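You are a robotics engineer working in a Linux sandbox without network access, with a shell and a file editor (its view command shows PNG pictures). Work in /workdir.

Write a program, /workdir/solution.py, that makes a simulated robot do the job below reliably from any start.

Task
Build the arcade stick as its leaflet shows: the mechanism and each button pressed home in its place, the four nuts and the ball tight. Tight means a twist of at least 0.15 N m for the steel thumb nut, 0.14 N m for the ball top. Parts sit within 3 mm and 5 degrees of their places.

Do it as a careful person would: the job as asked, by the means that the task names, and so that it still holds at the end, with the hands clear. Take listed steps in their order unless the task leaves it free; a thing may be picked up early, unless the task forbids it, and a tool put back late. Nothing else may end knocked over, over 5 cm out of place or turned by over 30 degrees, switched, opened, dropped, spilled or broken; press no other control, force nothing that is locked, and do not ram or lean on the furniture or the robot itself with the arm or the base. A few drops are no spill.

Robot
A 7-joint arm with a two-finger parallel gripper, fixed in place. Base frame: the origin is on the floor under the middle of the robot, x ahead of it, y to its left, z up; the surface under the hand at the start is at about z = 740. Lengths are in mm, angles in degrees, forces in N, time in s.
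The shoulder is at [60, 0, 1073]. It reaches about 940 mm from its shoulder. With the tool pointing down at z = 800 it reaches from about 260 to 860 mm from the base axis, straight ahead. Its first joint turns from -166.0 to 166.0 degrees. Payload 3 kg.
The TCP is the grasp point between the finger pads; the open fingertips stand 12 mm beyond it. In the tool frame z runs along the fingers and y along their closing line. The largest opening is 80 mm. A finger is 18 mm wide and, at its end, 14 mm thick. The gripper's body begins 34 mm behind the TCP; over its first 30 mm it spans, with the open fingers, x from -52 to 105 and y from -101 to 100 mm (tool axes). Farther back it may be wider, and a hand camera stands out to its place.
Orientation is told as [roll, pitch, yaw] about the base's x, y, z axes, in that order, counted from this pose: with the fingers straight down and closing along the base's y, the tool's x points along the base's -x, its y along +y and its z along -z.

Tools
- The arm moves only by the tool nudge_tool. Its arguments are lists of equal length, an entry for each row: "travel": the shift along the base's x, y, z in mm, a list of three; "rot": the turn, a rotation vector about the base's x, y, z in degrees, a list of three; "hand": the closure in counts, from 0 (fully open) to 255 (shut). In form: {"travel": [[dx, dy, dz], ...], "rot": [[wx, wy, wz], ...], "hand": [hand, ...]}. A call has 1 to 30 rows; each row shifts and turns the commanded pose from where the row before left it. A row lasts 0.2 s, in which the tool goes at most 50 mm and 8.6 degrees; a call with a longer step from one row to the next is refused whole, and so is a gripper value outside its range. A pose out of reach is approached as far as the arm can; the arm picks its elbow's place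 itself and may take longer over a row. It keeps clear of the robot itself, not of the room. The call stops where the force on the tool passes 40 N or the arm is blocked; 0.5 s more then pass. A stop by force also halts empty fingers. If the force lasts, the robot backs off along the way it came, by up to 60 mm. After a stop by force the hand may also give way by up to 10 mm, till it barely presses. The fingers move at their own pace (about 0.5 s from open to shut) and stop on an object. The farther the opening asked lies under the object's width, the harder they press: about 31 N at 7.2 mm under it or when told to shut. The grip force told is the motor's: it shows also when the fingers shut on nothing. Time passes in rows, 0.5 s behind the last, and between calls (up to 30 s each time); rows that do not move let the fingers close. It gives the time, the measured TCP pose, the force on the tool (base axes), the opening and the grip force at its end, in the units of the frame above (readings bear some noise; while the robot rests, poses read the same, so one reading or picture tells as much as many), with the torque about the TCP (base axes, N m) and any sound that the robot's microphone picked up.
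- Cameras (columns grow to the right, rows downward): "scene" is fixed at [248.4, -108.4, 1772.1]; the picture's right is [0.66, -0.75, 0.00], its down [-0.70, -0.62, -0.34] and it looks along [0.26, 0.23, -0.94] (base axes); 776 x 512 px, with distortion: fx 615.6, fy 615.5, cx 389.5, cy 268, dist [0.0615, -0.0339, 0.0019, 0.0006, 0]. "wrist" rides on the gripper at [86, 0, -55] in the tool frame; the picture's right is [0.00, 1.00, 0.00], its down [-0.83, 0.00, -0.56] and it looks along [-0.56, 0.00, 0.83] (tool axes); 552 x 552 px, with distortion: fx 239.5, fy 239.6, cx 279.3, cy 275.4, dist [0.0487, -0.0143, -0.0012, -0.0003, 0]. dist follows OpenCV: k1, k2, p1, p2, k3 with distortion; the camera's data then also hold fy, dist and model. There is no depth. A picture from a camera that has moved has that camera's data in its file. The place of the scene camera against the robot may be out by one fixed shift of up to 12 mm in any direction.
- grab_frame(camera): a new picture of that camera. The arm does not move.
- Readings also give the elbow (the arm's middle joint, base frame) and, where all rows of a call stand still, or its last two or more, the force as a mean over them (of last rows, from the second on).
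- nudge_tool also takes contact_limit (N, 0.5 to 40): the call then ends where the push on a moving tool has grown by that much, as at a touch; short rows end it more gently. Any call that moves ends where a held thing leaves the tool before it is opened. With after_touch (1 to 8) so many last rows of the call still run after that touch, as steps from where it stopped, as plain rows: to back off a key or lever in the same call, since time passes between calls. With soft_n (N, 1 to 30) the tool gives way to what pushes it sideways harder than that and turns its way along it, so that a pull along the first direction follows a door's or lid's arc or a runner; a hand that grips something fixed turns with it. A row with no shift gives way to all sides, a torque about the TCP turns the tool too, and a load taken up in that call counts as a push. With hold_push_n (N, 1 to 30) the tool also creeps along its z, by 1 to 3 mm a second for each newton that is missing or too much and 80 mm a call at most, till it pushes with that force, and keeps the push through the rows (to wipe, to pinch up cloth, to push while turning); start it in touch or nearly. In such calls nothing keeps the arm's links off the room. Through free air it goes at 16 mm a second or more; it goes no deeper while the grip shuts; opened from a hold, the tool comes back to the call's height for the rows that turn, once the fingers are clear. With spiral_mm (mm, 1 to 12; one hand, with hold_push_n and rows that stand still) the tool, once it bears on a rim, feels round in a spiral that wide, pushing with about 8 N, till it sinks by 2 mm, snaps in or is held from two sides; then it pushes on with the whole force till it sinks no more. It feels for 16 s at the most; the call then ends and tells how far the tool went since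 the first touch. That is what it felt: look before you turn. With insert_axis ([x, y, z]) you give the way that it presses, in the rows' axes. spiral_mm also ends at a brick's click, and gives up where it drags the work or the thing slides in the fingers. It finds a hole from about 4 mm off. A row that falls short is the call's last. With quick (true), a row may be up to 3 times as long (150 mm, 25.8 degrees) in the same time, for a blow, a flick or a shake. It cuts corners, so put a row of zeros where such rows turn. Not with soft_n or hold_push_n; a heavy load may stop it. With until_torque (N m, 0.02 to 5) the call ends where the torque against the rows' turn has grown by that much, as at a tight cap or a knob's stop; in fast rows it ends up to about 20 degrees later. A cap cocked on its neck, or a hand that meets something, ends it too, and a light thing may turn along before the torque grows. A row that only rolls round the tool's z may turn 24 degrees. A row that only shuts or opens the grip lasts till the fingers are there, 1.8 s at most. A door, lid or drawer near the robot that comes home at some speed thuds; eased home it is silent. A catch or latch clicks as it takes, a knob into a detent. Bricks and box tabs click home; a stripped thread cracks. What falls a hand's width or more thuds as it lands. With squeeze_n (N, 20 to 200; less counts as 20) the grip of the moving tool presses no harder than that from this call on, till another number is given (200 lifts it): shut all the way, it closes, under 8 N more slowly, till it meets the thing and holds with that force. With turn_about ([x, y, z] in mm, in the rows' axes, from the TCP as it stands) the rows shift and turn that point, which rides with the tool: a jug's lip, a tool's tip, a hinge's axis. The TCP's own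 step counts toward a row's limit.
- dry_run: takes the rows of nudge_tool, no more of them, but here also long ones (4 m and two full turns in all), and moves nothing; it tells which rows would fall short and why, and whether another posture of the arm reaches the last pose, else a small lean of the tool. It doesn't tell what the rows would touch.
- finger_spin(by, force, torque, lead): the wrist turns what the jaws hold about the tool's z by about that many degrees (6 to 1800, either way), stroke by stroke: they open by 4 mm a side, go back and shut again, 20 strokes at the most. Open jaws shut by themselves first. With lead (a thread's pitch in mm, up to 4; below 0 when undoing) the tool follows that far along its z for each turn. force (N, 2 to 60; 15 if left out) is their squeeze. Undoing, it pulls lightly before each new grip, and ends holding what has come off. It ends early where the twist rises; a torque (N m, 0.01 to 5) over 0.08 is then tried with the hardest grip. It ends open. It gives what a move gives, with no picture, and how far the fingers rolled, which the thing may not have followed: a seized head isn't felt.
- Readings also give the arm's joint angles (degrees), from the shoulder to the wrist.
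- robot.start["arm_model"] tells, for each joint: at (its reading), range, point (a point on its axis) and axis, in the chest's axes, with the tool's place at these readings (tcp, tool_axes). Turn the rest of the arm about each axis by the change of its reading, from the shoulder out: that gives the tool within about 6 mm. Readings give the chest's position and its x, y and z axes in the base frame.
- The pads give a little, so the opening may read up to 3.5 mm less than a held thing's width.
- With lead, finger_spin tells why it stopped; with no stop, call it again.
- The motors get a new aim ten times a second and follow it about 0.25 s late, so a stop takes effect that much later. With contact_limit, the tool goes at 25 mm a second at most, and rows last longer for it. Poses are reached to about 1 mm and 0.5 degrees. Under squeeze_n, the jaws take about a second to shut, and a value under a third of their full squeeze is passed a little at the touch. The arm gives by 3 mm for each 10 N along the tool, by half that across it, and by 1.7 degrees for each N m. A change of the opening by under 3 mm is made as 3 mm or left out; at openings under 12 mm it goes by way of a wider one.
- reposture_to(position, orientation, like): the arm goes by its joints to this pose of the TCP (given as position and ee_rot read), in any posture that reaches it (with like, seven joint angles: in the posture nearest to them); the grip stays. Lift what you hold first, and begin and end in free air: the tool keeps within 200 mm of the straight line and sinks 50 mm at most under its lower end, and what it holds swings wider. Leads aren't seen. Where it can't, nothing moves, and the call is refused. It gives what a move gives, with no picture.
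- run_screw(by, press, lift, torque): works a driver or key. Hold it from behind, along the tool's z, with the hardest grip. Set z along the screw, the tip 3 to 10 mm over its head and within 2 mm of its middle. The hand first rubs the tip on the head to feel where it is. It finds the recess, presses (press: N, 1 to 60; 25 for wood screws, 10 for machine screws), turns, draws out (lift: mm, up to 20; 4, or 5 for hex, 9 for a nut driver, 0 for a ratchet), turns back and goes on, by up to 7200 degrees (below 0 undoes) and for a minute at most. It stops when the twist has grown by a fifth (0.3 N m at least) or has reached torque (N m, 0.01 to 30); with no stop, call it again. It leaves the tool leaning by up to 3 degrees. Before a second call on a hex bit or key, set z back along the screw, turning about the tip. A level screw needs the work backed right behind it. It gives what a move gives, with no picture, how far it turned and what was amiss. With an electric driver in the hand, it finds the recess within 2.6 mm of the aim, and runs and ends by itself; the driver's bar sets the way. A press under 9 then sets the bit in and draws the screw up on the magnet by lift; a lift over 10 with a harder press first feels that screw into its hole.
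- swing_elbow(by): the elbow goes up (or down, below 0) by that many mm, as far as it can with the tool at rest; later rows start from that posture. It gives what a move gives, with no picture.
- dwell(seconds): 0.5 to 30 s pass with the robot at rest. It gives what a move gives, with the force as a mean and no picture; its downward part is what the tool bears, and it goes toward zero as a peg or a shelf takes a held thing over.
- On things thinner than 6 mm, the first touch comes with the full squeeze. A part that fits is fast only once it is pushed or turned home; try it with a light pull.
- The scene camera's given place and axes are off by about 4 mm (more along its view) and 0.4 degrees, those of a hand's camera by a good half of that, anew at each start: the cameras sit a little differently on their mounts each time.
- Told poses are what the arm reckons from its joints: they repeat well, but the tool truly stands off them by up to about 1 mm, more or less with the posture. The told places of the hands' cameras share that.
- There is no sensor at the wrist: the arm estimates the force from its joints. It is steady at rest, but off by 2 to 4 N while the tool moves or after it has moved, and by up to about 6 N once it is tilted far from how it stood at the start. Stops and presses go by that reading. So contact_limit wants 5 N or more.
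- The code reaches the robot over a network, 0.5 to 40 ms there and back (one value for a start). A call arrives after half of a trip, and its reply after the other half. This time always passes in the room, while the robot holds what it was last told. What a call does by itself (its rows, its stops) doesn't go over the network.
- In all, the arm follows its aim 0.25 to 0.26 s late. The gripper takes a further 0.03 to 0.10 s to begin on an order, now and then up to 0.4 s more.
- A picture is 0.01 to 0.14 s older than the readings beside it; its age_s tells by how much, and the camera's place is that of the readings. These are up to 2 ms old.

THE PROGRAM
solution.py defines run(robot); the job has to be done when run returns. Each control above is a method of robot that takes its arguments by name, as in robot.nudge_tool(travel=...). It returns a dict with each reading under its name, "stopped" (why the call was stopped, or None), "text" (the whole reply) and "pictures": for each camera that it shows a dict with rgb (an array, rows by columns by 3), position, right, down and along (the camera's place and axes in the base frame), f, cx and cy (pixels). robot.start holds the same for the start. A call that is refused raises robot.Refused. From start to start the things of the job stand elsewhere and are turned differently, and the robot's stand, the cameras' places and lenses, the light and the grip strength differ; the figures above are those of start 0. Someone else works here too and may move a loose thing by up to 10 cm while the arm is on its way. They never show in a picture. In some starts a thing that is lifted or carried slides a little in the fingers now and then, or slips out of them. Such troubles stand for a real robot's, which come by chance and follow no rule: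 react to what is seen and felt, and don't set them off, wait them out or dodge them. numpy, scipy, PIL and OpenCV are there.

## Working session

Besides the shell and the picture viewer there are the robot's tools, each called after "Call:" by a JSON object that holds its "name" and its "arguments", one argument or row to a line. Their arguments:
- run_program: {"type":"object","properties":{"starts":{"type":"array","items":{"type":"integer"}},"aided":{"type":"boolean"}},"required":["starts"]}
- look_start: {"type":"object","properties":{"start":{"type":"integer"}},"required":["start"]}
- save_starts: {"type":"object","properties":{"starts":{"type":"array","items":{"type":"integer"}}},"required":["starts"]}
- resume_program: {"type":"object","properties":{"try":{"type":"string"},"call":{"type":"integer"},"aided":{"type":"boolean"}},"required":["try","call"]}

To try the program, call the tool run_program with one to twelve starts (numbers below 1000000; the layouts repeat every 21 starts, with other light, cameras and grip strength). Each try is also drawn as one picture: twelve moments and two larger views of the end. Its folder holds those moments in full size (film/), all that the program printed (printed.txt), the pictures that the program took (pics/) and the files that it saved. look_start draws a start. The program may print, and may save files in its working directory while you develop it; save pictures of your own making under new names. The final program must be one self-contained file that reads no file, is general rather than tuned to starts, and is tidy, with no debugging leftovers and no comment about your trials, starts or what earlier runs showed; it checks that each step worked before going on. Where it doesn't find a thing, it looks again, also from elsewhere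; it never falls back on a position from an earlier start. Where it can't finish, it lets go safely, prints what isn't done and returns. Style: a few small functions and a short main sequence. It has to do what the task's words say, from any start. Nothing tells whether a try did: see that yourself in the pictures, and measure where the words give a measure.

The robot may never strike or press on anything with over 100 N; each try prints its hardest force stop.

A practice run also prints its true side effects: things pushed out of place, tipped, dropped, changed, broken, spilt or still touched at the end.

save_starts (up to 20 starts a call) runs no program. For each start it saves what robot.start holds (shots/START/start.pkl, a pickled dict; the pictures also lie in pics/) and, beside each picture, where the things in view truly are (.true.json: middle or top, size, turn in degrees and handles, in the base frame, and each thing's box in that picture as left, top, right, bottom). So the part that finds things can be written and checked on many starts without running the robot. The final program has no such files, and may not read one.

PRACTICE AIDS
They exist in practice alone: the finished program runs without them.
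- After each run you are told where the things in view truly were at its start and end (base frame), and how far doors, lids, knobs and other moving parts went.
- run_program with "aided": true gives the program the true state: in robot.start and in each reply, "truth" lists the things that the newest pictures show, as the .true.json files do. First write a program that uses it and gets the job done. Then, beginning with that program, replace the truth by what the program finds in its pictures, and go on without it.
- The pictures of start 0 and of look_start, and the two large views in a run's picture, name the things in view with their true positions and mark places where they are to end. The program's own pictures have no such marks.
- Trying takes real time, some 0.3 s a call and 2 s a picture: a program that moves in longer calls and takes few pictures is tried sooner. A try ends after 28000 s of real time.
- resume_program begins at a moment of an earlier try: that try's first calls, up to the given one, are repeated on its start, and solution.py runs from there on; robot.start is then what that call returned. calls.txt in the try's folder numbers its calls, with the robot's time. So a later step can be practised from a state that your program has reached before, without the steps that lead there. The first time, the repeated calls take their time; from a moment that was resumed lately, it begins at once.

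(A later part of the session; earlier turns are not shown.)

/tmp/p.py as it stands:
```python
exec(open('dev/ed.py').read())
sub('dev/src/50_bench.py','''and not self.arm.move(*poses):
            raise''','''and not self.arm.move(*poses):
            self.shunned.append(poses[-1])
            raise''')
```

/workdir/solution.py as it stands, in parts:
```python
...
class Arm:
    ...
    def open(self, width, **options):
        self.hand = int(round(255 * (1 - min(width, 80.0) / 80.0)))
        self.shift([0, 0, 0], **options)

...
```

```bash
cd /workdir; cat dev/src/60_finding.py
```

```text
def showing(bench, views, point, count=3):
    """The nearest of the views that show the point."""
    blocks = bench.structure()
    views = [view for view in views if view.free[view.cells(view.project(point))]
             and gaps(stations(point, view.camera.point, 6.0)[2:], blocks).min() > 0]
    return sorted(views, key=lambda view: np.linalg.norm(view.camera.point - point))[:count]


def colour_map(bench, views, part, covers):
    """The table from above, at the part's height: its points, how far they show the part's colour, and which of
    them are seen at all. The covers, and what they hide, are left out."""
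    x, y = np.meshgrid(np.arange(-540, 640, 3.0), np.arange(FRONT, 330, 3.0))
    points = np.c_[x.ravel(), y.ravel(), x.ravel()]
    points[:, 2] = np.maximum(bench.ground(points), part.perch or 0) + min(0.55 * part.height, 30)
    shades = [SHADES.index(colour) for colour in [part.colour] + ["jet"] * (part.colour == "black")]     # jet shows on dark ground
    total, weights = 0.0, 1e-12
    for view in views:
        cells, rays = view.cells(view.project(points)), view.camera.point - points
        weight = view.free[cells] / np.square(rays).sum(1) ** 1.5
        weight *= points[:, 1] - rays[:, 1] * points[:, 2] / rays[:, 2] > FRONT
        for cover in covers:
            for height in (MAT, cover[4]):
                weight *= beside(points + rays * (height - points[:, 2:]) / rays[:, 2:], [cover])[0] > 2
        total, weights = total + weight * view.shades[cells][:, shades].mean(1), weights + weight
    known = (weights > 1e-9) & (beside(points, [bench.leaflet])[0] > 8)
    return points.reshape(*x.shape, 3), np.float32(known * total / weights).reshape(x.shape), np.float32(known).reshape(x.shape)


def blobs(bench, views, part, covers):
    """The points at which there is a patch of the part's colour and size, the clearest first."""
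    points, shade, known = colour_map(bench, views, part, covers)
    size = np.clip(0.5 * part.radius, 6, 60 if part is PANEL else 14) / 3
    inner, outer = (cv2.GaussianBlur(shade, (0, 0), blur) / (cv2.GaussianBlur(known, (0, 0), blur) + 0.2)
                    for blur in (size, 2.2 * size))
    response = inner - outer
    peaks = (response == cv2.dilate(response, np.ones((9, 9)))) & (response > 0.03)
    return (point for point in points[peaks][np.argsort(-response[peaks])] if showing(bench, views, point))


def flat_votes(view, centre, ways):
    """For each way that the ball's flat may face: how far the dents in the ball's outline speak for it."""
    towards, near = unit(view.camera.point - centre), 17.5 / np.linalg.norm(view.camera.point - centre)
    outward = turn(np.arange(0, 360, 5)[:, None] * towards) @ unit(np.cross(towards, [1, 0, 0]))
    tangents, outward = np.cross(towards, outward), np.sqrt(1 - near ** 2) * outward + near * towards
    found, normals, clearness = view.find_edges(centre + 17.5 * outward, tangents, 2.5)
    whole, inside = view.project(centre + 17.5 * outward), view.project(centre + 16.5 * outward)
    dent = np.nan_to_num(clearness) * ((found - whole) * normals).sum(1) / ((inside - whole) * normals).sum(1)
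    closeness = np.maximum(ways @ outward.T, 0.1)
    nearest = closeness.max(1, keepdims=True)
    cut = np.maximum(0, 17.5 - 17.5 * np.cos(np.maximum(0, 0.483 - np.arccos(nearest))) * nearest / closeness)
    return (cut * (2 * np.clip(dent - np.median(dent), -0.3, 2.5) - cut)).sum(1)


def hole_votes(view, centre, ways):
    """For each way that the ball's flat may face: how far a dark hole in a red rim speaks for it."""
    aside = unit(np.cross(ways, [0.6, 0.8, 0]))
    rim = np.array([x * aside + y * np.cross(ways, aside) for x, y, _ in map(heading, range(0, 360, 45))])
    hole, around = (view.cells(view.project(centre + 15.5 * ways + offset)) for offset in (0, 6 * rim))
    shade = view.image[hole][:, 0] / (np.median(view.image[around][..., 0], axis=0) + 1)
    facing = ways @ unit(view.camera.point - centre) > 0.35
    return facing * view.free[around].min(0) * 15 * np.clip(4 - 5.5 * shade, -0.5, 1.5)


def turned_ball(views, place, lift):
    """The ball's place, turned by its hole or its flat. It stands 2 mm lower on the flat than in any other way,
    so the less lift it shows, the more it takes to believe that it is not upright."""
    ways = np.array([turn(137.508 * k * UP) @ [np.sqrt(1 - z * z), 0, z] for k, z in enumerate(np.linspace(-0.84, 1, 1850))])
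    centres = [fit(BALL.shape, [view], place, (2, 2, 2), (2.0, 1.0))[0].at([0, 0, 15.5]) for view in views]
    votes = sum(flat_votes(view, centre, ways) + hole_votes(view, centre, ways) for view, centre in zip(views, centres))
    best = votes.max()
    log('   ball votes', round(best, 1), round(lift, 1))
    axis = -unit(ways[votes >= best - 0.1 * abs(best)].mean(0)) if best > 24 - 14 * lift else UP
    return Place(place.at([0, 0, 15.5]) - 15.5 * axis, Rotation.align_vectors(axis, UP)[0].as_matrix())


def supports(bench, part, point):
    """The heights on which a part may rest there."""
    return {bench.ground(point, margin)[0] for margin in (-8, 8)} | ({part.perch} - {None})


def hover(bench, part, place):
    """How far the part's lowest point is over the nearest height on which it may rest; below 0 where it is under it."""
    lowest = place.at(part.body)[:, 2].min()
    return min((lowest - height for height in supports(bench, part, place.at(part.middle))), key=abs)


def judged(bench, part, views, place, slack):
    """The part fitted to the pictures from a rough place, and how well it then matches them and the ground."""
    place, match, _ = fit(part.shape, views, place, slack)
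    unlikely = 0.04 * np.clip(abs(hover(bench, part, place) - 0.5) - 1, 0, 1.5)
    return Thing(part, place), (2 * match + stands_out(part.shape, views, place)) / 3 - unlikely


def locate(bench, part, views, point, span, guesses=()):
    """The likeliest ways in which a part rests with its middle near the point, with their matches; the best first."""
    places = [part.resting(axes, point, height) for axes in part.rests for height in supports(bench, part, point)]
    step, fits = max(2.0, span / 7), []
    places = search(part.shape, views, [*places, *guesses], span, step, None)
    best_by_tilt = {round(place.tilt / 20): place for place in places[::-1]}
    for place in dict.fromkeys([*places[:3], *best_by_tilt.values()]):
        if step > 3:
            turned = [place.moved(np.r_[0, 0, 0, 0, 0, angle], place.at(part.middle)) for angle in (-6, -3, 0, 3, 6)]
            place, = search(part.shape, views, turned, 1.5 * step, step / 4)
        fits.append(judged(bench, part, views, place, (4, 4, 1.5, 2, 2, 4)))
    return sorted(fits, key=lambda result: -result[1])


def propped(bench, thing, views):
    """The thing at any height and tilt near its own, as where it has fallen on something, and its match."""
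    part, place = thing
    for step in (12, 12, 6, 3):
        turns = np.array(list(product((-step, 0, step), repeat=3))) * min(1, 55 / part.radius)
        turned = [place.moved(np.r_[0, 0, 0, vector], place.at(part.middle)) for vector in turns]
        place, = search(part.shape, views, turned, step, step / 4, along=(0, 1, 2))
    thing, match = judged(bench, part, views, place, (3, 3, 3, 4, 4, 4))
    return thing, match - 0.04      # with so much freedom, anything matches a little better


def tumbled(bench, part, views, point):
    """The part as it may have come to rest near the point after a fall, leaning any way, and its match."""
    angle, step = min(20, 1100 / part.radius), np.clip(part.radius / 7, 3, 8)
    leans = [np.eye(3)] + [turn(share * angle * heading(side)) for share in (1, 2) for side in range(0, 360, 60 // share)]
    places = [part.resting(lean @ axes, point, height) for lean in leans for axes in part.rests[::len(part.rests) // 30 + 1]
              for height in supports(bench, part, point)]
    guesses = search(part.shape, views, places, 6 * step, step, 5)
    return max((propped(bench, Thing(part, place), views) for place in guesses), key=lambda result: result[1])


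def overlap(one, other):
    """Whether two things would take up the same room."""
    return any(beside(a.place.at([a.part.middle]), b.part.blocks(b.place)).min() < 3 for a, b in ((one, other), (other, one)))


def has_room(bench, thing):
    """Whether the thing is neither a picture on the leaflet nor one of the parts that are built in."""
    return (gaps(thing.place.at([thing.part.middle]), [bench.leaflet])[0] > 0
            and not any(overlap(thing, other) for other in bench.built if not other.part.yaws))


def candidates(bench, views, part, covers, leads):
    """Where the part may lie, with the matches: at so many patches of its colour, and where it has gone astray."""
    patches = list(islice(blobs(bench, views, part, covers), leads))
    astray = [point for other, point in bench.astray if other is part and showing(bench, views, point)]
    found = [locate(bench, part, showing(bench, views, point), point, 8 + 0.45 * part.radius)[0] for point in patches]
    found += [tumbled(bench, part, showing(bench, views, point), point) for point in astray + patches[:5 * bool(astray)]]
    return [(thing, match - 0.05 * sum(other.part is part and overlap(thing, other) for other in bench.mistaken))
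            for thing, match in found]


def sort_out(bench, views, parts, covers, leads):
    """Finds the parts in the views, following up so many false leads. Where several would fit in one place,
    they are dealt out so that they match best as a whole."""
    colours = Counter(part.colour for part in parts + [thing.part for thing in bench.built])
    found = [result for part in dict.fromkeys(parts) for result in candidates(bench, views, part, covers, colours[part.colour] + leads)]
    found.sort(key=lambda result: -result[1])
    FOUND.extend(found)
    gains, picks = np.zeros((len(parts), len(found))), {}
    for (thing, match), (row, part) in product(found, enumerate(parts)):
        if part is thing.part and match > 0.64 and has_room(bench, thing):
            spot = next(i for i, (other, _) in enumerate(found) if overlap(thing, other))
            if (row, spot) not in picks:
                picks[row, spot], gains[row, spot] = thing, match - 0.64
    return [picks[pair] for pair in zip(*linear_sum_assignment(-gains)) if pair in picks]


def stock_in(bench, views, closely):
    """The wanted parts in the views. Unless it is looking closely, it passes over the open case and the loose panel."""
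    panels = sort_out(bench, views, [part for part in bench.wanted if part is PANEL], [block(0, 0, 130, 85, RIM)], 3)
    covers = [block(0, 0, 130, 85, RIM), *[PANEL.blocks(thing.place)[0] for thing in panels]] if PANEL in bench.wanted else []
    others = [part for part in bench.wanted if part is not PANEL]
    return panels + sort_out(bench, views, others, [] if closely else covers, 12 if closely else 3)


def take_stock(bench, doubt=0):
    """Looks the table over for all parts that are still wanted; from more sides, and closer, in doubt or if some don't show."""
    views = [view for x, y in ((-290, -50), (0, -30), (330, 0)) for view in bench.look_round(np.array([x, y, 80.0]), 150)]
    bench.loose = stock_in(bench, views, False)
    log('stock', len(bench.loose), 'missing', [p.name for p in Counter(bench.wanted) - Counter(t.part for t in bench.loose)])
    if doubt or len(bench.loose) < len(bench.wanted):
        for x, y in ((430, -110), (400, 110), (140, 70), (-140, 70), (-380, 80), (-380, -130), (-120, -130), (150, -130)):
            with suppress(OutOfReach):
                views += bench.look_round(np.array([x, y, 50.0]), 130, skew=40 - 55 * doubt)
        bench.loose = stock_in(bench, views, True)
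        log('stock2', len(bench.loose), 'missing', [p.name for p in Counter(bench.wanted) - Counter(t.part for t in bench.loose)])


def rested(bench, thing, views):
    """The thing at the tilt and height at which it must be if it lies freely, where it shows about those."""
    part, place = thing
    tilt = min({Place([0, 0, 0], axes).tilt for axes in part.rests}, key=lambda rest: abs(rest - place.tilt))
    if part is BALL:
        place = turned_ball(views, place, hover(bench, part, place.tilted_to(0, place.at([0, 0, 15.5]))))
    elif abs(tilt - place.tilt) < (2 if part.yaws else 6):
        place = fit(part.shape, views, place.tilted_to(tilt, place.at(part.middle)), (2, 2, 2, 0, 0, 3), (1.2, 1.0))[0]
    gap = hover(bench, part, place)
    if abs(gap) < 2.5:
        place = Place(-gap * UP) @ place
    if part.reversible and place.tilt > 120:
        place = place @ Place(part.height * UP, turn([180, 0, 0]))
    return Thing(part, place)


def examine(bench, thing, doubt):
    """The loose thing as it shows from close by, or None. With more doubt, it is seen from other sides."""
    part, point = thing.part, thing.place.at(thing.part.middle)
    views = bench.look_round(point, 58 + 0.55 * part.radius, thing, skew=15 * doubt)
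    fits = locate(bench, part, views, point, 12, [thing.place])
    seen, match = fits[0]
    if match < part.sure + 0.1:
        seen, match = max([fits[0], *[propped(bench, other, views) for other, _ in fits[:3]]], key=lambda result: result[1])
    log('  examine', part.name, round(fits[0][1], 2), round(match, 2), len(views), show(seen.place), seen.place.at(part.middle) - point)
    rival = {BALL: BUTTONS["red"], BUTTONS["red"]: BALL}.get(part)
    if match < part.sure - 0.04 * doubt or rival in bench.wanted and locate(bench, rival, views, point, 12)[0][1] > match:
        bench.mistaken.append(thing)
        return None
    if part is BALL:    # its hole shows only from low down
        point = seen.place.at(part.middle)
        bench.arm.open(60)
        views = bench.look_round(point, 35, thing, (0, 90, 180, 270), skew=15 * doubt, back=44)
        seen = locate(bench, part, views, point, 12, [seen.place])[0][0]
    seen = rested(bench, seen, views)
    bench.loose = [seen if other is thing else other for other in bench.loose]
    return seen
```

```bash
cd /workdir; sed -i "s#'dev/src/50_bench.py'#'50_bench.py'#" /tmp/p.py; python3 /tmp/p.py; grep -n -A4 'def go' dev/src/50_bench.py; dev/build.sh dev/rec.py dev/t.py; python3 -c "import ast;ast.parse(open('solution.py').read())"
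```

```text
99:    def go(self, *poses):
100-        if np.abs(np.array(poses) - self.arm.pose).max() > 1 and not self.arm.move(*poses):
101-            self.shunned.append(poses[-1])
102-            raise Failed(f"a move was stopped: {self.arm.reply['stopped']}")
103-
```

Call:
{"name": "run_program", "arguments": {
  "starts": [63,66,67,68,69,71,74,78,79,81,82,83]
}}

```text
start 63: the program ran to its end; ended at 2011 s after 920 calls; force stops 0; side effects: none; picture: runs/048_start63/film.png
truly, at the start (base frame, mm): encoder board middle [445.0, 505.0, 769.0], turned -90.0 degrees; control panel middle [617.0, 468.0, 777.0], turned -90.0 degrees; shaft sleeve middle [378.0, 1.0, 760.0], turned 4.0 degrees; dust washer middle [470.0, -100.0, 764.0], turned -90.0 degrees; joystick mechanism middle [452.0, 335.0, 775.0], turned -67.0 degrees; ball top middle [471.0, -247.0, 767.0], turned -74.0 degrees; steel thumb nut middle [461.0, 246.0, 756.0], turned -177.0 degrees; steel thumb nut middle [463.0, 186.0, 756.0], turned 15.0 degrees; steel thumb nut middle [467.0, 115.0, 756.0], turned -125.0 degrees; steel thumb nut middle [450.0, 62.0, 756.0], turned -146.0 degrees; arcade button middle [517.0, -187.0, 768.0], turned -49.0 degrees; arcade button middle [693.0, -57.0, 768.0], turned 8.0 degrees; arcade button middle [643.0, -218.0, 770.0], turned -90.0 degrees; arcade button middle [577.0, -90.0, 770.0], turned -90.0 degrees; arcade button middle [643.0, -90.0, 770.0], turned -90.0 degrees; arcade button middle [394.0, -201.0, 768.0], turned -140.0 degrees
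truly, at the end (base frame, mm): control panel middle [584.0, 171.0, 805.0], turned -90.0 degrees; shaft sleeve middle [580.0, 241.0, 815.0], turned 40.0 degrees; dust washer middle [581.0, 240.0, 808.0], turned -1.0 degrees; ball top middle [580.0, 241.0, 853.0], turned -30.0 degrees; steel thumb nut middle [656.0, 286.0, 812.0], turned 25.0 degrees; steel thumb nut middle [514.0, 286.0, 812.0], turned -132.0 degrees; steel thumb nut middle [514.0, 54.0, 812.0], turned 44.0 degrees; steel thumb nut middle [656.0, 54.0, 812.0], turned 20.0 degrees; arcade button middle [594.0, 165.0, 799.0], turned -18.0 degrees; arcade button middle [558.0, 89.0, 799.0], turned 8.0 degrees; arcade button middle [598.0, 89.0, 799.0], turned -60.0 degrees; arcade button middle [554.0, 165.0, 799.0], turned -59.0 degrees; arcade button middle [562.0, 127.0, 799.0], turned -60.0 degrees; arcade button middle [602.0, 127.0, 799.0], turned -96.0 degrees; start button middle [642.0, 171.0, 799.0], turned -45.0 degrees; start button middle [642.0, 133.0, 799.0], turned -60.0 degrees

start 66: the program ran to its end; ended at 2423 s after 1185 calls; force stops 0; side effects: none; picture: runs/048_start66/film.png
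truly, at the start (base frame, mm): encoder board middle [28.0, 742.0, 769.0], turned -45.0 degrees; control panel middle [176.0, 838.0, 777.0], turned -45.0 degrees; shaft sleeve middle [371.0, 361.0, 771.0], turned 111.0 degrees; dust washer middle [474.0, 332.0, 764.0], turned -45.0 degrees; joystick mechanism middle [129.0, 663.0, 775.0], turned 109.0 degrees; ball top middle [801.0, 339.0, 756.0], turned 0.0 degrees; steel thumb nut middle [209.0, 582.0, 756.0], turned -70.0 degrees; steel thumb nut middle [257.0, 540.0, 756.0], turned -100.0 degrees; steel thumb nut middle [345.0, 468.0, 756.0], turned 24.0 degrees; steel thumb nut middle [321.0, 443.0, 756.0], turned -45.0 degrees; arcade button middle [588.0, 370.0, 770.0], turned -45.0 degrees; arcade button middle [549.0, 552.0, 768.0], turned 110.0 degrees; arcade button middle [571.0, 303.0, 768.0], turned -142.0 degrees; arcade button middle [542.0, 415.0, 770.0], turned -45.0 degrees; arcade button middle [589.0, 462.0, 770.0], turned -45.0 degrees; arcade button middle [430.0, 280.0, 768.0], turned -120.0 degrees
truly, at the end (base frame, mm): control panel middle [364.0, 605.0, 805.0], turned -45.0 degrees; shaft sleeve middle [311.0, 651.0, 815.0], turned 126.0 degrees; dust washer middle [311.0, 651.0, 808.0], turned -15.0 degrees; ball top middle [311.0, 651.0, 853.0], turned -166.0 degrees; steel thumb nut middle [395.0, 472.0, 812.0], turned 96.0 degrees; steel thumb nut middle [332.0, 737.0, 812.0], turned 82.0 degrees; steel thumb nut middle [231.0, 636.0, 812.0], turned -132.0 degrees; steel thumb nut middle [496.0, 572.0, 812.0], turned 107.0 degrees; arcade button middle [375.0, 608.0, 799.0], turned -16.0 degrees; arcade button middle [403.0, 528.0, 799.0], turned 20.0 degrees; arcade button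 middle [431.0, 557.0, 799.0], turned -127.0 degrees; arcade button middle [347.0, 579.0, 799.0], turned -14.0 degrees; arcade button middle [379.0, 558.0, 799.0], turned -30.0 degrees; arcade button middle [407.0, 586.0, 799.0], turned -90.0 degrees; start button middle [405.0, 646.0, 799.0], turned 0.0 degrees; start button middle [432.0, 619.0, 799.0], turned -14.0 degrees
Trouble with the thumb nut: the fingers missed the thumb nut.

start 67: the program ran to its end; ended at 2437 s after 1127 calls; force stops 0; side effects: none; picture: runs/048_start67/film.png
truly, at the start (base frame, mm): encoder board middle [134.0, 707.0, 769.0], turned -45.0 degrees; control panel middle [282.0, 803.0, 777.0], turned -45.0 degrees; shaft sleeve middle [651.0, 156.0, 771.0], turned 19.0 degrees; dust washer middle [580.0, 297.0, 764.0], turned -45.0 degrees; joystick mechanism middle [166.0, 592.0, 775.0], turned -136.0 degrees; ball top middle [677.0, 245.0, 767.0], turned 26.0 degrees; steel thumb nut middle [325.0, 556.0, 756.0], turned -165.0 degrees; steel thumb nut middle [348.0, 486.0, 756.0], turned -45.0 degrees; steel thumb nut middle [380.0, 461.0, 756.0], turned 51.0 degrees; steel thumb nut middle [436.0, 423.0, 756.0], turned -123.0 degrees; arcade button middle [694.0, 334.0, 770.0], turned -45.0 degrees; arcade button middle [781.0, 442.0, 768.0], turned -148.0 degrees; arcade button middle [786.0, 336.0, 770.0], turned -45.0 degrees; arcade button middle [648.0, 380.0, 770.0], turned -45.0 degrees; arcade button middle [695.0, 426.0, 770.0], turned -45.0 degrees; arcade button middle [779.0, 165.0, 757.0], turned -146.0 degrees
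truly, at the end (base frame, mm): control panel middle [470.0, 569.0, 805.0], turned -45.0 degrees; shaft sleeve middle [417.0, 616.0, 815.0], turned 65.0 degrees; dust washer middle [417.0, 616.0, 808.0], turned -13.0 degrees; ball top middle [417.0, 616.0, 853.0], turned 72.0 degrees; steel thumb nut middle [338.0, 601.0, 812.0], turned -14.0 degrees; steel thumb nut middle [439.0, 701.0, 812.0], turned 124.0 degrees; steel thumb nut middle [502.0, 437.0, 812.0], turned -140.0 degrees; steel thumb nut middle [602.0, 537.0, 812.0], turned 42.0 degrees; arcade button middle [481.0, 572.0, 799.0], turned -30.0 degrees; arcade button middle [510.0, 492.0, 799.0], turned -19.0 degrees; arcade button middle [538.0, 521.0, 799.0], turned -30.0 degrees; arcade button middle [453.0, 543.0, 799.0], turned -30.0 degrees; arcade button middle [486.0, 522.0, 799.0], turned -31.0 degrees; arcade button middle [514.0, 550.0, 799.0], turned -46.0 degrees; start button middle [511.0, 610.0, 799.0], turned 0.0 degrees; start button middle [538.0, 583.0, 799.0], turned -165.0 degrees
Trouble with the yellow button: the yellow button is no longer there.

start 68: the program ran to its end; ended at 3393 s after 1481 calls; force stops 0; side effects: none; picture: runs/048_start68/film.png
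truly, at the start (base frame, mm): encoder board middle [64.0, 636.0, 769.0], turned -45.0 degrees; control panel middle [211.0, 732.0, 777.0], turned -45.0 degrees; shaft sleeve middle [720.0, 177.0, 760.0], turned 62.0 degrees; dust washer middle [509.0, 226.0, 764.0], turned -45.0 degrees; joystick mechanism middle [159.0, 527.0, 775.0], turned -142.0 degrees; ball top middle [600.0, 83.0, 767.0], turned -82.0 degrees; steel thumb nut middle [238.0, 455.0, 756.0], turned -45.0 degrees; steel thumb nut middle [277.0, 416.0, 756.0], turned -45.0 degrees; steel thumb nut middle [317.0, 376.0, 756.0], turned -45.0 degrees; steel thumb nut middle [356.0, 337.0, 756.0], turned -45.0 degrees; arcade button middle [580.0, 233.0, 766.0], turned 119.0 degrees; arcade button middle [443.0, 629.0, 768.0], turned 143.0 degrees; arcade button middle [715.0, 265.0, 770.0], turned -45.0 degrees; arcade button middle [578.0, 309.0, 770.0], turned -45.0 degrees; arcade button middle [624.0, 356.0, 770.0], turned -45.0 degrees; arcade button middle [451.0, 313.0, 768.0], turned -169.0 degrees
truly, at the end (base frame, mm): control panel middle [399.0, 500.0, 805.0], turned -45.0 degrees; shaft sleeve middle [346.0, 547.0, 815.0], turned 78.0 degrees; dust washer middle [346.0, 547.0, 808.0], turned -45.0 degrees; ball top middle [347.0, 546.0, 853.0], turned -154.0 degrees; steel thumb nut middle [367.0, 632.0, 812.0], turned 121.0 degrees; steel thumb nut middle [431.0, 368.0, 812.0], turned 122.0 degrees; steel thumb nut middle [267.0, 532.0, 812.0], turned 136.0 degrees; steel thumb nut middle [531.0, 468.0, 812.0], turned 132.0 degrees; arcade button middle [410.0, 503.0, 799.0], turned 90.0 degrees; arcade button middle [443.0, 482.0, 799.0], turned 39.0 degrees; arcade button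 middle [467.0, 452.0, 799.0], turned -30.0 degrees; arcade button middle [382.0, 475.0, 799.0], turned -30.0 degrees; arcade button middle [415.0, 454.0, 799.0], turned -30.0 degrees; arcade button middle [439.0, 424.0, 799.0], turned -154.0 degrees; start button middle [440.0, 541.0, 799.0], turned 0.0 degrees; start button middle [467.0, 515.0, 799.0], turned -75.0 degrees
Trouble with the encoder board: a move was stopped: stopped in row 4: the held thing left the tool; the commanded pose is now the measured one.
Trouble with the thumb nut: the thumb nut is no longer there.
Trouble with the thumb nut: the fingers missed the thumb nut.
Trouble with the thumb nut: there is no way to take the thumb nut upright.
Trouble with the thumb nut: there is no way to take the thumb nut upright.
Trouble with the thumb nut: there is no way to take the thumb nut upright.
Trouble with the shaft sleeve: a move was stopped: stopped in row 12: the held thing left the tool; the commanded pose is now the measured one.

start 69: the program ran to its end; ended at 2656 s after 1297 calls; force stops 1, the hardest at 40 N; side effects: none; picture: runs/048_start69/film.png
truly, at the start (base frame, mm): encoder board middle [99.0, 672.0, 769.0], turned -45.0 degrees; control panel middle [247.0, 767.0, 777.0], turned -45.0 degrees; shaft sleeve middle [485.0, 226.0, 771.0], turned 158.0 degrees; dust washer middle [544.0, 262.0, 764.0], turned -45.0 degrees; joystick mechanism middle [222.0, 537.0, 775.0], turned -49.0 degrees; ball top middle [799.0, 391.0, 757.0], turned -12.0 degrees; steel thumb nut middle [273.0, 491.0, 756.0], turned -45.0 degrees; steel thumb nut middle [313.0, 451.0, 756.0], turned -45.0 degrees; steel thumb nut middle [352.0, 412.0, 756.0], turned -45.0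 degrees; steel thumb nut middle [392.0, 372.0, 756.0], turned -45.0 degrees; arcade button middle [658.0, 299.0, 770.0], turned -45.0 degrees; arcade button middle [489.0, 646.0, 768.0], turned -38.0 degrees; arcade button middle [750.0, 301.0, 770.0], turned -45.0 degrees; arcade button middle [613.0, 344.0, 770.0], turned -45.0 degrees; arcade button middle [660.0, 391.0, 770.0], turned -45.0 degrees; arcade button middle [555.0, 169.0, 768.0], turned 116.0 degrees
truly, at the end (base frame, mm): control panel middle [435.0, 533.0, 805.0], turned -45.0 degrees; shaft sleeve middle [382.0, 580.0, 815.0], turned -166.0 degrees; dust washer middle [382.0, 580.0, 808.0], turned -15.0 degrees; ball top middle [382.0, 580.0, 853.0], turned -104.0 degrees; steel thumb nut middle [303.0, 565.0, 812.0], turned 164.0 degrees; steel thumb nut middle [402.0, 666.0, 812.0], turned 137.0 degrees; steel thumb nut middle [467.0, 401.0, 812.0], turned 122.0 degrees; arcade button middle [447.0, 536.0, 799.0], turned 27.0 degrees; arcade button middle [475.0, 457.0, 799.0], turned 8.0 degrees; arcade button middle [503.0, 485.0, 799.0], turned -15.0 degrees; arcade button middle [418.0, 508.0, 799.0], turned -30.0 degrees; arcade button middle [451.0, 487.0, 799.0], turned -30.0 degrees; arcade button middle [479.0, 515.0, 799.0], turned 147.0 degrees; start button middle [503.0, 548.0, 799.0], turned -59.0 degrees; start button middle [476.0, 574.0, 799.0], turned 60.0 degrees; plywood housing middle [435.0, 534.0, 782.0], turned -45.0 degrees
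Trouble with the red button: a move was stopped: stopped in row 6: the held thing left the tool; the commanded pose is now the measured one.

start 71: the program ran to its end; ended at 2247 s after 1037 calls; force stops 0; side effects: none; picture: runs/048_start71/film.png
truly, at the start (base frame, mm): encoder board middle [-7.0, 707.0, 769.0], turned -45.0 degrees; control panel middle [141.0, 803.0, 777.0], turned -45.0 degrees; shaft sleeve middle [350.0, 316.0, 771.0], turned -70.0 degrees; dust washer middle [438.0, 297.0, 764.0], turned -45.0 degrees; joystick mechanism middle [50.0, 581.0, 775.0], turned 172.0 degrees; ball top middle [460.0, 195.0, 767.0], turned 21.0 degrees; steel thumb nut middle [167.0, 526.0, 756.0], turned -45.0 degrees; steel thumb nut middle [206.0, 486.0, 756.0], turned -45.0 degrees; steel thumb nut middle [246.0, 447.0, 756.0], turned -45.0 degrees; steel thumb nut middle [322.0, 416.0, 756.0], turned -171.0 degrees; arcade button middle [523.0, 288.0, 768.0], turned -89.0 degrees; arcade button middle [668.0, 425.0, 768.0], turned 120.0 degrees; arcade button middle [644.0, 336.0, 770.0], turned -45.0 degrees; arcade button middle [486.0, 342.0, 768.0], turned -170.0 degrees; arcade button middle [554.0, 426.0, 770.0], turned -45.0 degrees; arcade button middle [401.0, 248.0, 768.0], turned -107.0 degrees
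truly, at the end (base frame, mm): control panel middle [329.0, 571.0, 805.0], turned -45.0 degrees; shaft sleeve middle [278.0, 617.0, 815.0], turned -56.0 degrees; dust washer middle [278.0, 617.0, 808.0], turned -30.0 degrees; ball top middle [277.0, 617.0, 853.0], turned 52.0 degrees; steel thumb nut middle [297.0, 702.0, 812.0], turned 139.0 degrees; steel thumb nut middle [361.0, 438.0, 812.0], turned 124.0 degrees; steel thumb nut middle [461.0, 538.0, 812.0], turned 122.0 degrees; steel thumb nut middle [197.0, 602.0, 812.0], turned 29.0 degrees; arcade button middle [340.0, 574.0, 799.0], turned -104.0 degrees; arcade button middle [373.0, 552.0, 799.0], turned 149.0 degrees; arcade button middle [397.0, 523.0, 799.0], turned -16.0 degrees; arcade button middle [312.0, 545.0, 799.0], turned -141.0 degrees; arcade button middle [344.0, 524.0, 799.0], turned -30.0 degrees; arcade button middle [368.0, 494.0, 799.0], turned -77.0 degrees; start button middle [370.0, 612.0, 799.0], turned 0.0 degrees; start button middle [397.0, 585.0, 799.0], turned -129.0 degrees
Trouble with the thumb nut: the fingers missed the thumb nut.

start 74: the program ran to its end; ended at 2338 s after 1074 calls; force stops 0; side effects: none; picture: runs/048_start74/film.png
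truly, at the start (base frame, mm): encoder board middle [64.0, 707.0, 769.0], turned -45.0 degrees; control panel middle [211.0, 803.0, 777.0], turned -45.0 degrees; shaft sleeve middle [770.0, 363.0, 771.0], turned 60.0 degrees; dust washer middle [509.0, 297.0, 764.0], turned -45.0 degrees; joystick mechanism middle [150.0, 625.0, 775.0], turned 150.0 degrees; ball top middle [431.0, 274.0, 767.0], turned -96.0 degrees; steel thumb nut middle [238.0, 526.0, 756.0], turned -45.0 degrees; steel thumb nut middle [292.0, 470.0, 756.0], turned -4.0 degrees; steel thumb nut middle [327.0, 447.0, 756.0], turned 145.0 degrees; steel thumb nut middle [358.0, 427.0, 756.0], turned 33.0 degrees; arcade button middle [623.0, 334.0, 770.0], turned -45.0 degrees; arcade button middle [765.0, 496.0, 757.0], turned -121.0 degrees; arcade button middle [715.0, 336.0, 770.0], turned -45.0 degrees; arcade button middle [578.0, 380.0, 770.0], turned -45.0 degrees; arcade button middle [557.0, 324.0, 768.0], turned -53.0 degrees; arcade button middle [447.0, 372.0, 768.0], turned 69.0 degrees
truly, at the end (base frame, mm): control panel middle [399.0, 569.0, 805.0], turned -45.0 degrees; shaft sleeve middle [346.0, 616.0, 815.0], turned 90.0 degrees; dust washer middle [346.0, 616.0, 808.0], turned -15.0 degrees; ball top middle [346.0, 616.0, 853.0], turned -66.0 degrees; steel thumb nut middle [531.0, 537.0, 812.0], turned 122.0 degrees; steel thumb nut middle [367.0, 701.0, 812.0], turned 164.0 degrees; steel thumb nut middle [266.0, 601.0, 812.0], turned 164.0 degrees; steel thumb nut middle [430.0, 437.0, 812.0], turned -160.0 degrees; arcade button middle [410.0, 572.0, 799.0], turned -15.0 degrees; arcade button middle [442.0, 551.0, 799.0], turned -60.0 degrees; arcade button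 middle [466.0, 521.0, 799.0], turned -30.0 degrees; arcade button middle [382.0, 544.0, 799.0], turned -15.0 degrees; arcade button middle [414.0, 522.0, 799.0], turned -22.0 degrees; arcade button middle [438.0, 493.0, 799.0], turned 70.0 degrees; start button middle [440.0, 610.0, 799.0], turned 1.0 degrees; start button middle [467.0, 583.0, 799.0], turned -1.0 degrees
Trouble with the thumb nut: the thumb nut has slid in the fingers.

start 78: the program ran to its end; ended at 2181 s after 1021 calls; force stops 0; side effects: none; picture: runs/048_start78/film.png
truly, at the start (base frame, mm): encoder board middle [445.0, 555.0, 769.0], turned -90.0 degrees; control panel middle [617.0, 518.0, 777.0], turned -90.0 degrees; shaft sleeve middle [561.0, 54.0, 771.0], turned -29.0 degrees; dust washer middle [470.0, -50.0, 764.0], turned -90.0 degrees; joystick mechanism middle [447.0, 406.0, 775.0], turned -88.0 degrees; ball top middle [503.0, -216.0, 767.0], turned -16.0 degrees; steel thumb nut middle [475.0, 322.0, 756.0], turned -161.0 degrees; steel thumb nut middle [440.0, 248.0, 756.0], turned -90.0 degrees; steel thumb nut middle [440.0, 192.0, 756.0], turned -90.0 degrees; steel thumb nut middle [440.0, 136.0, 756.0], turned -90.0 degrees; arcade button middle [577.0, -104.0, 770.0], turned -90.0 degrees; arcade button middle [715.0, 224.0, 768.0], turned -39.0 degrees; arcade button middle [643.0, -168.0, 770.0], turned -90.0 degrees; arcade button middle [577.0, -40.0, 770.0], turned -90.0 degrees; arcade button middle [643.0, -40.0, 770.0], turned -90.0 degrees; arcade button middle [476.0, -138.0, 768.0], turned 41.0 degrees
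truly, at the end (base frame, mm): control panel middle [585.0, 221.0, 805.0], turned -90.0 degrees; shaft sleeve middle [580.0, 290.0, 815.0], turned -49.0 degrees; dust washer middle [581.0, 290.0, 808.0], turned -58.0 degrees; ball top middle [580.0, 291.0, 853.0], turned 43.0 degrees; steel thumb nut middle [513.0, 337.0, 812.0], turned 41.0 degrees; steel thumb nut middle [655.0, 337.0, 812.0], turned 98.0 degrees; steel thumb nut middle [513.0, 105.0, 812.0], turned 94.0 degrees; steel thumb nut middle [655.0, 105.0, 812.0], turned 91.0 degrees; arcade button middle [595.0, 215.0, 799.0], turned -60.0 degrees; arcade button middle [559.0, 139.0, 799.0], turned 20.0 degrees; arcade button middle [599.0, 139.0, 799.0], turned -60.0 degrees; arcade button middle [555.0, 215.0, 799.0], turned -75.0 degrees; arcade button middle [563.0, 177.0, 799.0], turned -75.0 degrees; arcade button middle [603.0, 177.0, 799.0], turned 71.0 degrees; start button middle [643.0, 184.0, 799.0], turned -135.0 degrees; start button middle [643.0, 222.0, 799.0], turned -15.0 degrees
Trouble with the thumb nut: the thumb nut has slid in the fingers.

start 79: the program ran to its end; ended at 2170 s after 994 calls; force stops 0; side effects: none; picture: runs/048_start79/film.png
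truly, at the start (base frame, mm): encoder board middle [28.0, 601.0, 769.0], turned -45.0 degrees; control panel middle [176.0, 696.0, 777.0], turned -45.0 degrees; shaft sleeve middle [754.0, 201.0, 746.0], turned 45.0 degrees; dust washer middle [474.0, 191.0, 764.0], turned -45.0 degrees; joystick mechanism middle [121.0, 434.0, 764.0], turned 34.0 degrees; ball top middle [413.0, 269.0, 767.0], turned -72.0 degrees; steel thumb nut middle [203.0, 433.0, 756.0], turned 95.0 degrees; steel thumb nut middle [242.0, 380.0, 756.0], turned -45.0 degrees; steel thumb nut middle [281.0, 341.0, 756.0], turned -45.0 degrees; steel thumb nut middle [321.0, 301.0, 756.0], turned -45.0 degrees; arcade button middle [588.0, 228.0, 770.0], turned -45.0 degrees; arcade button middle [633.0, 378.0, 768.0], turned -100.0 degrees; arcade button middle [680.0, 230.0, 770.0], turned -45.0 degrees; arcade button middle [542.0, 274.0, 770.0], turned -45.0 degrees; arcade button middle [589.0, 320.0, 770.0], turned -45.0 degrees; arcade button middle [460.0, 103.0, 768.0], turned -168.0 degrees
truly, at the end (base frame, mm): control panel middle [363.0, 463.0, 805.0], turned -46.0 degrees; shaft sleeve middle [311.0, 510.0, 815.0], turned -153.0 degrees; dust washer middle [311.0, 510.0, 808.0], turned 45.0 degrees; ball top middle [311.0, 510.0, 853.0], turned 89.0 degrees; steel thumb nut middle [332.0, 595.0, 812.0], turned -74.0 degrees; steel thumb nut middle [231.0, 495.0, 812.0], turned 168.0 degrees; steel thumb nut middle [394.0, 330.0, 812.0], turned 119.0 degrees; steel thumb nut middle [495.0, 430.0, 812.0], turned 123.0 degrees; arcade button middle [374.0, 466.0, 799.0], turned -15.0 degrees; arcade button middle [402.0, 386.0, 799.0], turned -84.0 degrees; arcade button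 middle [430.0, 414.0, 799.0], turned -30.0 degrees; arcade button middle [346.0, 438.0, 799.0], turned -30.0 degrees; arcade button middle [378.0, 416.0, 799.0], turned -37.0 degrees; arcade button middle [407.0, 444.0, 799.0], turned -137.0 degrees; start button middle [404.0, 504.0, 799.0], turned 0.0 degrees; start button middle [431.0, 477.0, 799.0], turned -14.0 degrees

start 81: the program ran to its end; ended at 2722 s after 1364 calls; force stops 0; side effects: none; picture: runs/048_start81/film.png
truly, at the start (base frame, mm): encoder board middle [28.0, 742.0, 769.0], turned -45.0 degrees; control panel middle [176.0, 838.0, 777.0], turned -45.0 degrees; shaft sleeve middle [308.0, 392.0, 771.0], turned 79.0 degrees; dust washer middle [474.0, 332.0, 764.0], turned -45.0 degrees; joystick mechanism middle [136.0, 651.0, 775.0], turned 34.0 degrees; ball top middle [540.0, 194.0, 767.0], turned 31.0 degrees; steel thumb nut middle [202.0, 561.0, 756.0], turned -45.0 degrees; steel thumb nut middle [242.0, 522.0, 756.0], turned -45.0 degrees; steel thumb nut middle [281.0, 482.0, 756.0], turned -45.0 degrees; steel thumb nut middle [348.0, 444.0, 756.0], turned -47.0 degrees; arcade button middle [551.0, 313.0, 768.0], turned 4.0 degrees; arcade button middle [561.0, 578.0, 768.0], turned -142.0 degrees; arcade button middle [680.0, 371.0, 770.0], turned -45.0 degrees; arcade button middle [542.0, 415.0, 770.0], turned -45.0 degrees; arcade button middle [589.0, 462.0, 770.0], turned -45.0 degrees; arcade button middle [437.0, 413.0, 768.0], turned 178.0 degrees
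truly, at the end (base frame, mm): control panel middle [361.0, 605.0, 805.0], turned -45.0 degrees; shaft sleeve middle [309.0, 651.0, 815.0], turned 95.0 degrees; dust washer middle [310.0, 651.0, 808.0], turned 46.0 degrees; ball top middle [310.0, 652.0, 853.0], turned -31.0 degrees; steel thumb nut middle [330.0, 737.0, 812.0], turned 140.0 degrees; steel thumb nut middle [230.0, 637.0, 812.0], turned -177.0 degrees; steel thumb nut middle [494.0, 572.0, 812.0], turned 126.0 degrees; steel thumb nut middle [393.0, 472.0, 812.0], turned 121.0 degrees; arcade button middle [373.0, 608.0, 799.0], turned 33.0 degrees; arcade button middle [405.0, 586.0, 799.0], turned -82.0 degrees; arcade button middle [429.0, 557.0, 799.0], turned -15.0 degrees; arcade button middle [344.0, 579.0, 799.0], turned -30.0 degrees; arcade button middle [377.0, 558.0, 799.0], turned -32.0 degrees; arcade button middle [401.0, 528.0, 799.0], turned -168.0 degrees; start button middle [402.0, 646.0, 799.0], turned 0.0 degrees; start button middle [429.0, 619.0, 799.0], turned -60.0 degrees
Trouble with the ball top: there is no way to take the ball top upright.

start 82: the program ran to its end; ended at 2483 s after 1122 calls; force stops 0; side effects: none; picture: runs/048_start82/film.png
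truly, at the start (base frame, mm): encoder board middle [445.0, 505.0, 769.0], turned -90.0 degrees; control panel middle [617.0, 468.0, 777.0], turned -90.0 degrees; shaft sleeve middle [699.0, -211.0, 771.0], turned -103.0 degrees; dust washer middle [470.0, -100.0, 764.0], turned -90.0 degrees; joystick mechanism middle [446.0, 341.0, 775.0], turned -172.0 degrees; ball top middle [561.0, -324.0, 757.0], turned 82.0 degrees; steel thumb nut middle [440.0, 254.0, 756.0], turned -90.0 degrees; steel thumb nut middle [440.0, 198.0, 756.0], turned -90.0 degrees; steel thumb nut middle [440.0, 142.0, 756.0], turned -90.0 degrees; steel thumb nut middle [440.0, 86.0, 756.0], turned -90.0 degrees; arcade button middle [577.0, -154.0, 770.0], turned -90.0 degrees; arcade button middle [713.0, 82.0, 768.0], turned 111.0 degrees; arcade button middle [643.0, -218.0, 770.0], turned -90.0 degrees; arcade button middle [577.0, -90.0, 770.0], turned -90.0 degrees; arcade button middle [526.0, -86.0, 768.0], turned -6.0 degrees; arcade button middle [419.0, 16.0, 768.0], turned 157.0 degrees
truly, at the end (base frame, mm): control panel middle [585.0, 170.0, 805.0], turned -90.0 degrees; shaft sleeve middle [581.0, 239.0, 815.0], turned -49.0 degrees; dust washer middle [581.0, 239.0, 808.0], turned -16.0 degrees; ball top middle [581.0, 240.0, 853.0], turned -30.0 degrees; steel thumb nut middle [656.0, 286.0, 812.0], turned 106.0 degrees; steel thumb nut middle [514.0, 286.0, 812.0], turned 119.0 degrees; steel thumb nut middle [514.0, 54.0, 812.0], turned 75.0 degrees; steel thumb nut middle [656.0, 54.0, 812.0], turned 74.0 degrees; arcade button middle [595.0, 164.0, 799.0], turned -60.0 degrees; arcade button middle [603.0, 126.0, 799.0], turned 125.0 degrees; arcade button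 middle [598.0, 88.0, 799.0], turned -60.0 degrees; arcade button middle [555.0, 164.0, 799.0], turned -60.0 degrees; arcade button middle [563.0, 126.0, 799.0], turned 14.0 degrees; arcade button middle [558.0, 88.0, 799.0], turned 171.0 degrees; start button middle [643.0, 132.0, 799.0], turned -30.0 degrees; start button middle [643.0, 170.0, 799.0], turned -21.0 degrees
Trouble with the joystick mechanism: something lies where the part was to be set down.
Trouble with the joystick mechanism: something lies where the part was to be set down.
Trouble with the yellow button: the yellow button has slid in the fingers.
Trouble with the yellow button: the yellow button has slid in the fingers.

start 83: the program ran to its end; ended at 2178 s after 970 calls; force stops 0; side effects: none; picture: runs/048_start83/film.png
truly, at the start (base frame, mm): encoder board middle [28.0, 742.0, 769.0], turned -45.0 degrees; control panel middle [176.0, 838.0, 777.0], turned -45.0 degrees; shaft sleeve middle [735.0, 408.0, 771.0], turned 65.0 degrees; dust washer middle [474.0, 332.0, 764.0], turned -45.0 degrees; joystick mechanism middle [220.0, 472.0, 764.0], turned 49.0 degrees; ball top middle [404.0, 344.0, 767.0], turned 23.0 degrees; steel thumb nut middle [202.0, 561.0, 756.0], turned -45.0 degrees; steel thumb nut middle [242.0, 522.0, 756.0], turned -45.0 degrees; steel thumb nut middle [216.0, 598.0, 756.0], turned 124.0 degrees; steel thumb nut middle [321.0, 443.0, 756.0], turned -45.0 degrees; arcade button middle [602.0, 286.0, 768.0], turned 122.0 degrees; arcade button middle [678.0, 450.0, 768.0], turned 177.0 degrees; arcade button middle [680.0, 371.0, 770.0], turned -45.0 degrees; arcade button middle [502.0, 384.0, 766.0], turned -55.0 degrees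; arcade button middle [589.0, 462.0, 770.0], turned -45.0 degrees; arcade button middle [547.0, 243.0, 768.0], turned 87.0 degrees
truly, at the end (base frame, mm): control panel middle [363.0, 606.0, 805.0], turned -45.0 degrees; shaft sleeve middle [311.0, 652.0, 815.0], turned 96.0 degrees; dust washer middle [311.0, 652.0, 808.0], turned -60.0 degrees; ball top middle [311.0, 652.0, 853.0], turned 37.0 degrees; steel thumb nut middle [332.0, 737.0, 812.0], turned 122.0 degrees; steel thumb nut middle [395.0, 473.0, 812.0], turned 124.0 degrees; steel thumb nut middle [231.0, 637.0, 812.0], turned -54.0 degrees; steel thumb nut middle [496.0, 573.0, 812.0], turned 121.0 degrees; arcade button middle [374.0, 609.0, 799.0], turned 107.0 degrees; arcade button middle [403.0, 529.0, 799.0], turned -152.0 degrees; arcade button middle [431.0, 558.0, 799.0], turned -31.0 degrees; arcade button middle [346.0, 580.0, 799.0], turned 71.0 degrees; arcade button middle [379.0, 559.0, 799.0], turned -30.0 degrees; arcade button middle [407.0, 587.0, 799.0], turned 117.0 degrees; start button middle [404.0, 647.0, 799.0], turned 0.0 degrees; start button middle [431.0, 620.0, 799.0], turned -31.0 degrees
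```

```bash
cd /workdir; for d in runs/048_start*; do echo "== $d $(grep -E '^DONE|^FAILED' $d/log.txt | cut -c1-80)"; awk '/^step/{k=$2; if(k>=3&&k<=6||k==17) printf "\n  s%s:",k} (k>=3&&k<=6||k==17){ if($1=="wring") printf " %s",$5; if($1=="spin"){ printf " F"; if($0~/rose/)printf "^"; if($0~/come off/)printf "!"}; if($0~/~.*heard: pop/)printf " P"; if($0~/~.*heard: snap/)printf " S"; if($0~/crack/)printf " CRACK"; if($1=="dabbed")printf " d%s",$2; if($1=="caught")printf " caught"} END{print ""}' $d/log.txt | tr '\n' ' '; echo; done; grep -h '~' runs/048_start*/log.txt | sort | uniq -c
```

```text
== runs/048_start63 DONE 918 2007.9 snap
   s3: F F^ 0.08 0.11 0.22 0.11   s4: F F^ 0.12 0.15 0.08 0.07   s5: F F^ 0.16 0.19 0.28 0.08   s6: F F^ 0.18 0.12 0.11 0.05   s17: d6.1 d5.1 P F! S F F^ 0.25 
== runs/048_start66 DONE 1183 2419.9 snap
   s3: F F^ -0.09 0.15 0.18 0.17   s4: F F^ 0.05 0.02 0.02 0.28   s5: F F^ 0.1 0.21 0.27 0.24   s6: F F^ 0.31 0.09 0.03 0.3   s17: d4.4 P F! S F^ 0.26 
== runs/048_start67 DONE 1125 2434.4 snap
   s3: F F^ 0.14 0.14 0.08 0.07   s4: F F^ 0.19 0.16 0.15 0.13   s5: F F^ 0.18 0.13 0.22 0.12   s6: F F^ 0.17 0.15 0.23 0.17   s17: P d5.4 S F F^ 0.33 
== runs/048_start68 DONE 1479 3390.3 snap
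   s3: F F^ 0.19 0.13 0.23 0.18   s4: F F 0.06 0.06 0.03 0.0 F^ 0.07 0.18 0.25 0.21   s5: F F 0.11 0.1 0.19 0.11   s6: F F^ 0.16 0.18 0.13 0.12   s17: S d4.4 F F^ 0.37 
== runs/048_start69 DONE 1295 2653.2 snap
   s3: F F^ 0.36 0.11 0.22 0.0   s4: F F^ 0.08 0.15 0.14 0.27   s5: F F^ 0.23 0.03 0.03 0.49   s6: F F^ 0.25 0.09 0.11 0.29   s17: P d4.7 S F F^ 0.28 
== runs/048_start71 DONE 1035 2244.1 snap
   s3: F F^ 0.14 0.16 0.12 0.24   s4: F F^ 0.22 0.05 0.25 0.27   s5: F F^ 0.0 0.07 0.16 0.22   s6: F F 0.23 0.02 0.15 0.04 F^ 0.04 0.1 0.19 0.16   s17: P d5.3 S F F^ 0.44 
== runs/048_start74 DONE 1072 2334.9 snap
   s3: F F^ 0.13 0.15 0.24 0.14   s4: F F^ 0.02 0.12 0.14 0.16   s5: F F^ 0.18 0.17 0.16 0.13   s6: F F^ 0.15 0.09 0.23 0.15   s17: d4.5 F P F! S F^ 0.49 
== runs/048_start78 DONE 1019 2177.9 snap
   s3: F F^ 0.17 0.1 0.17 0.13   s4: F F^ 0.2 0.18 0.2 0.19   s5: F F^ 0.11 0.07 0.07 0.16   s6: F F^ 0.12 0.17 0.15 0.19   s17: S d4.3 P F! S P F! S F^ 0.25 
== runs/048_start79 DONE 992 2167.0 snap
   s3: F F^ 0.15 0.05 0.22 0.11   s4: F F^ 0.23 0.27 -0.05 0.15   s5: F F^ 0.11 0.25 0.13 0.04   s6: F F^ 0.09 0.31 0.24 0.21   s17: d6.4 d6.4 d5.2 P F! S P F! S F^ 0.3 
== runs/048_start81 DONE 1362 2718.8 snap
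   s3: F F^ 0.2 0.16 0.12 0.24   s4: F F^ 0.04 0.11 0.07 0.13   s5: F F^ 0.12 0.27 0.24 0.19   s6: F F^ 0.1 0.15 0.1 0.21   s17: d4.1 F P F! S F^ 0.45 
== runs/048_start82 DONE 1120 2480.3 snap
   s3: F F 0.17 0.24 0.19 0.21   s4: F F 0.09 0.11 0.26 0.22   s5: F F^ 0.32 0.23 0.12 0.18   s6: F F 0.09 0.05 0.11 0.21 F^ 0.09 0.05 0.12 0.2   s17: P d4.4 S P F! S P F! S F^ 0.39 
== runs/048_start83 DONE 968 2175.0 snap
   s3: F F^ 0.11 0.2 0.11 0.07   s4: F F^ 0.03 0.09 0.06 0.36   s5: F F^ 0.08 0.19 0.13 0.28   s6: F F^ 0.13 0.04 0.08 0.12   s17: d4.5 P F! S F F^ 0.28 
     11    ~ finger_spin ['heard: pop']
      7    ~ nudge_tool ['heard: pop']
    126    ~ nudge_tool ['heard: snap']
```

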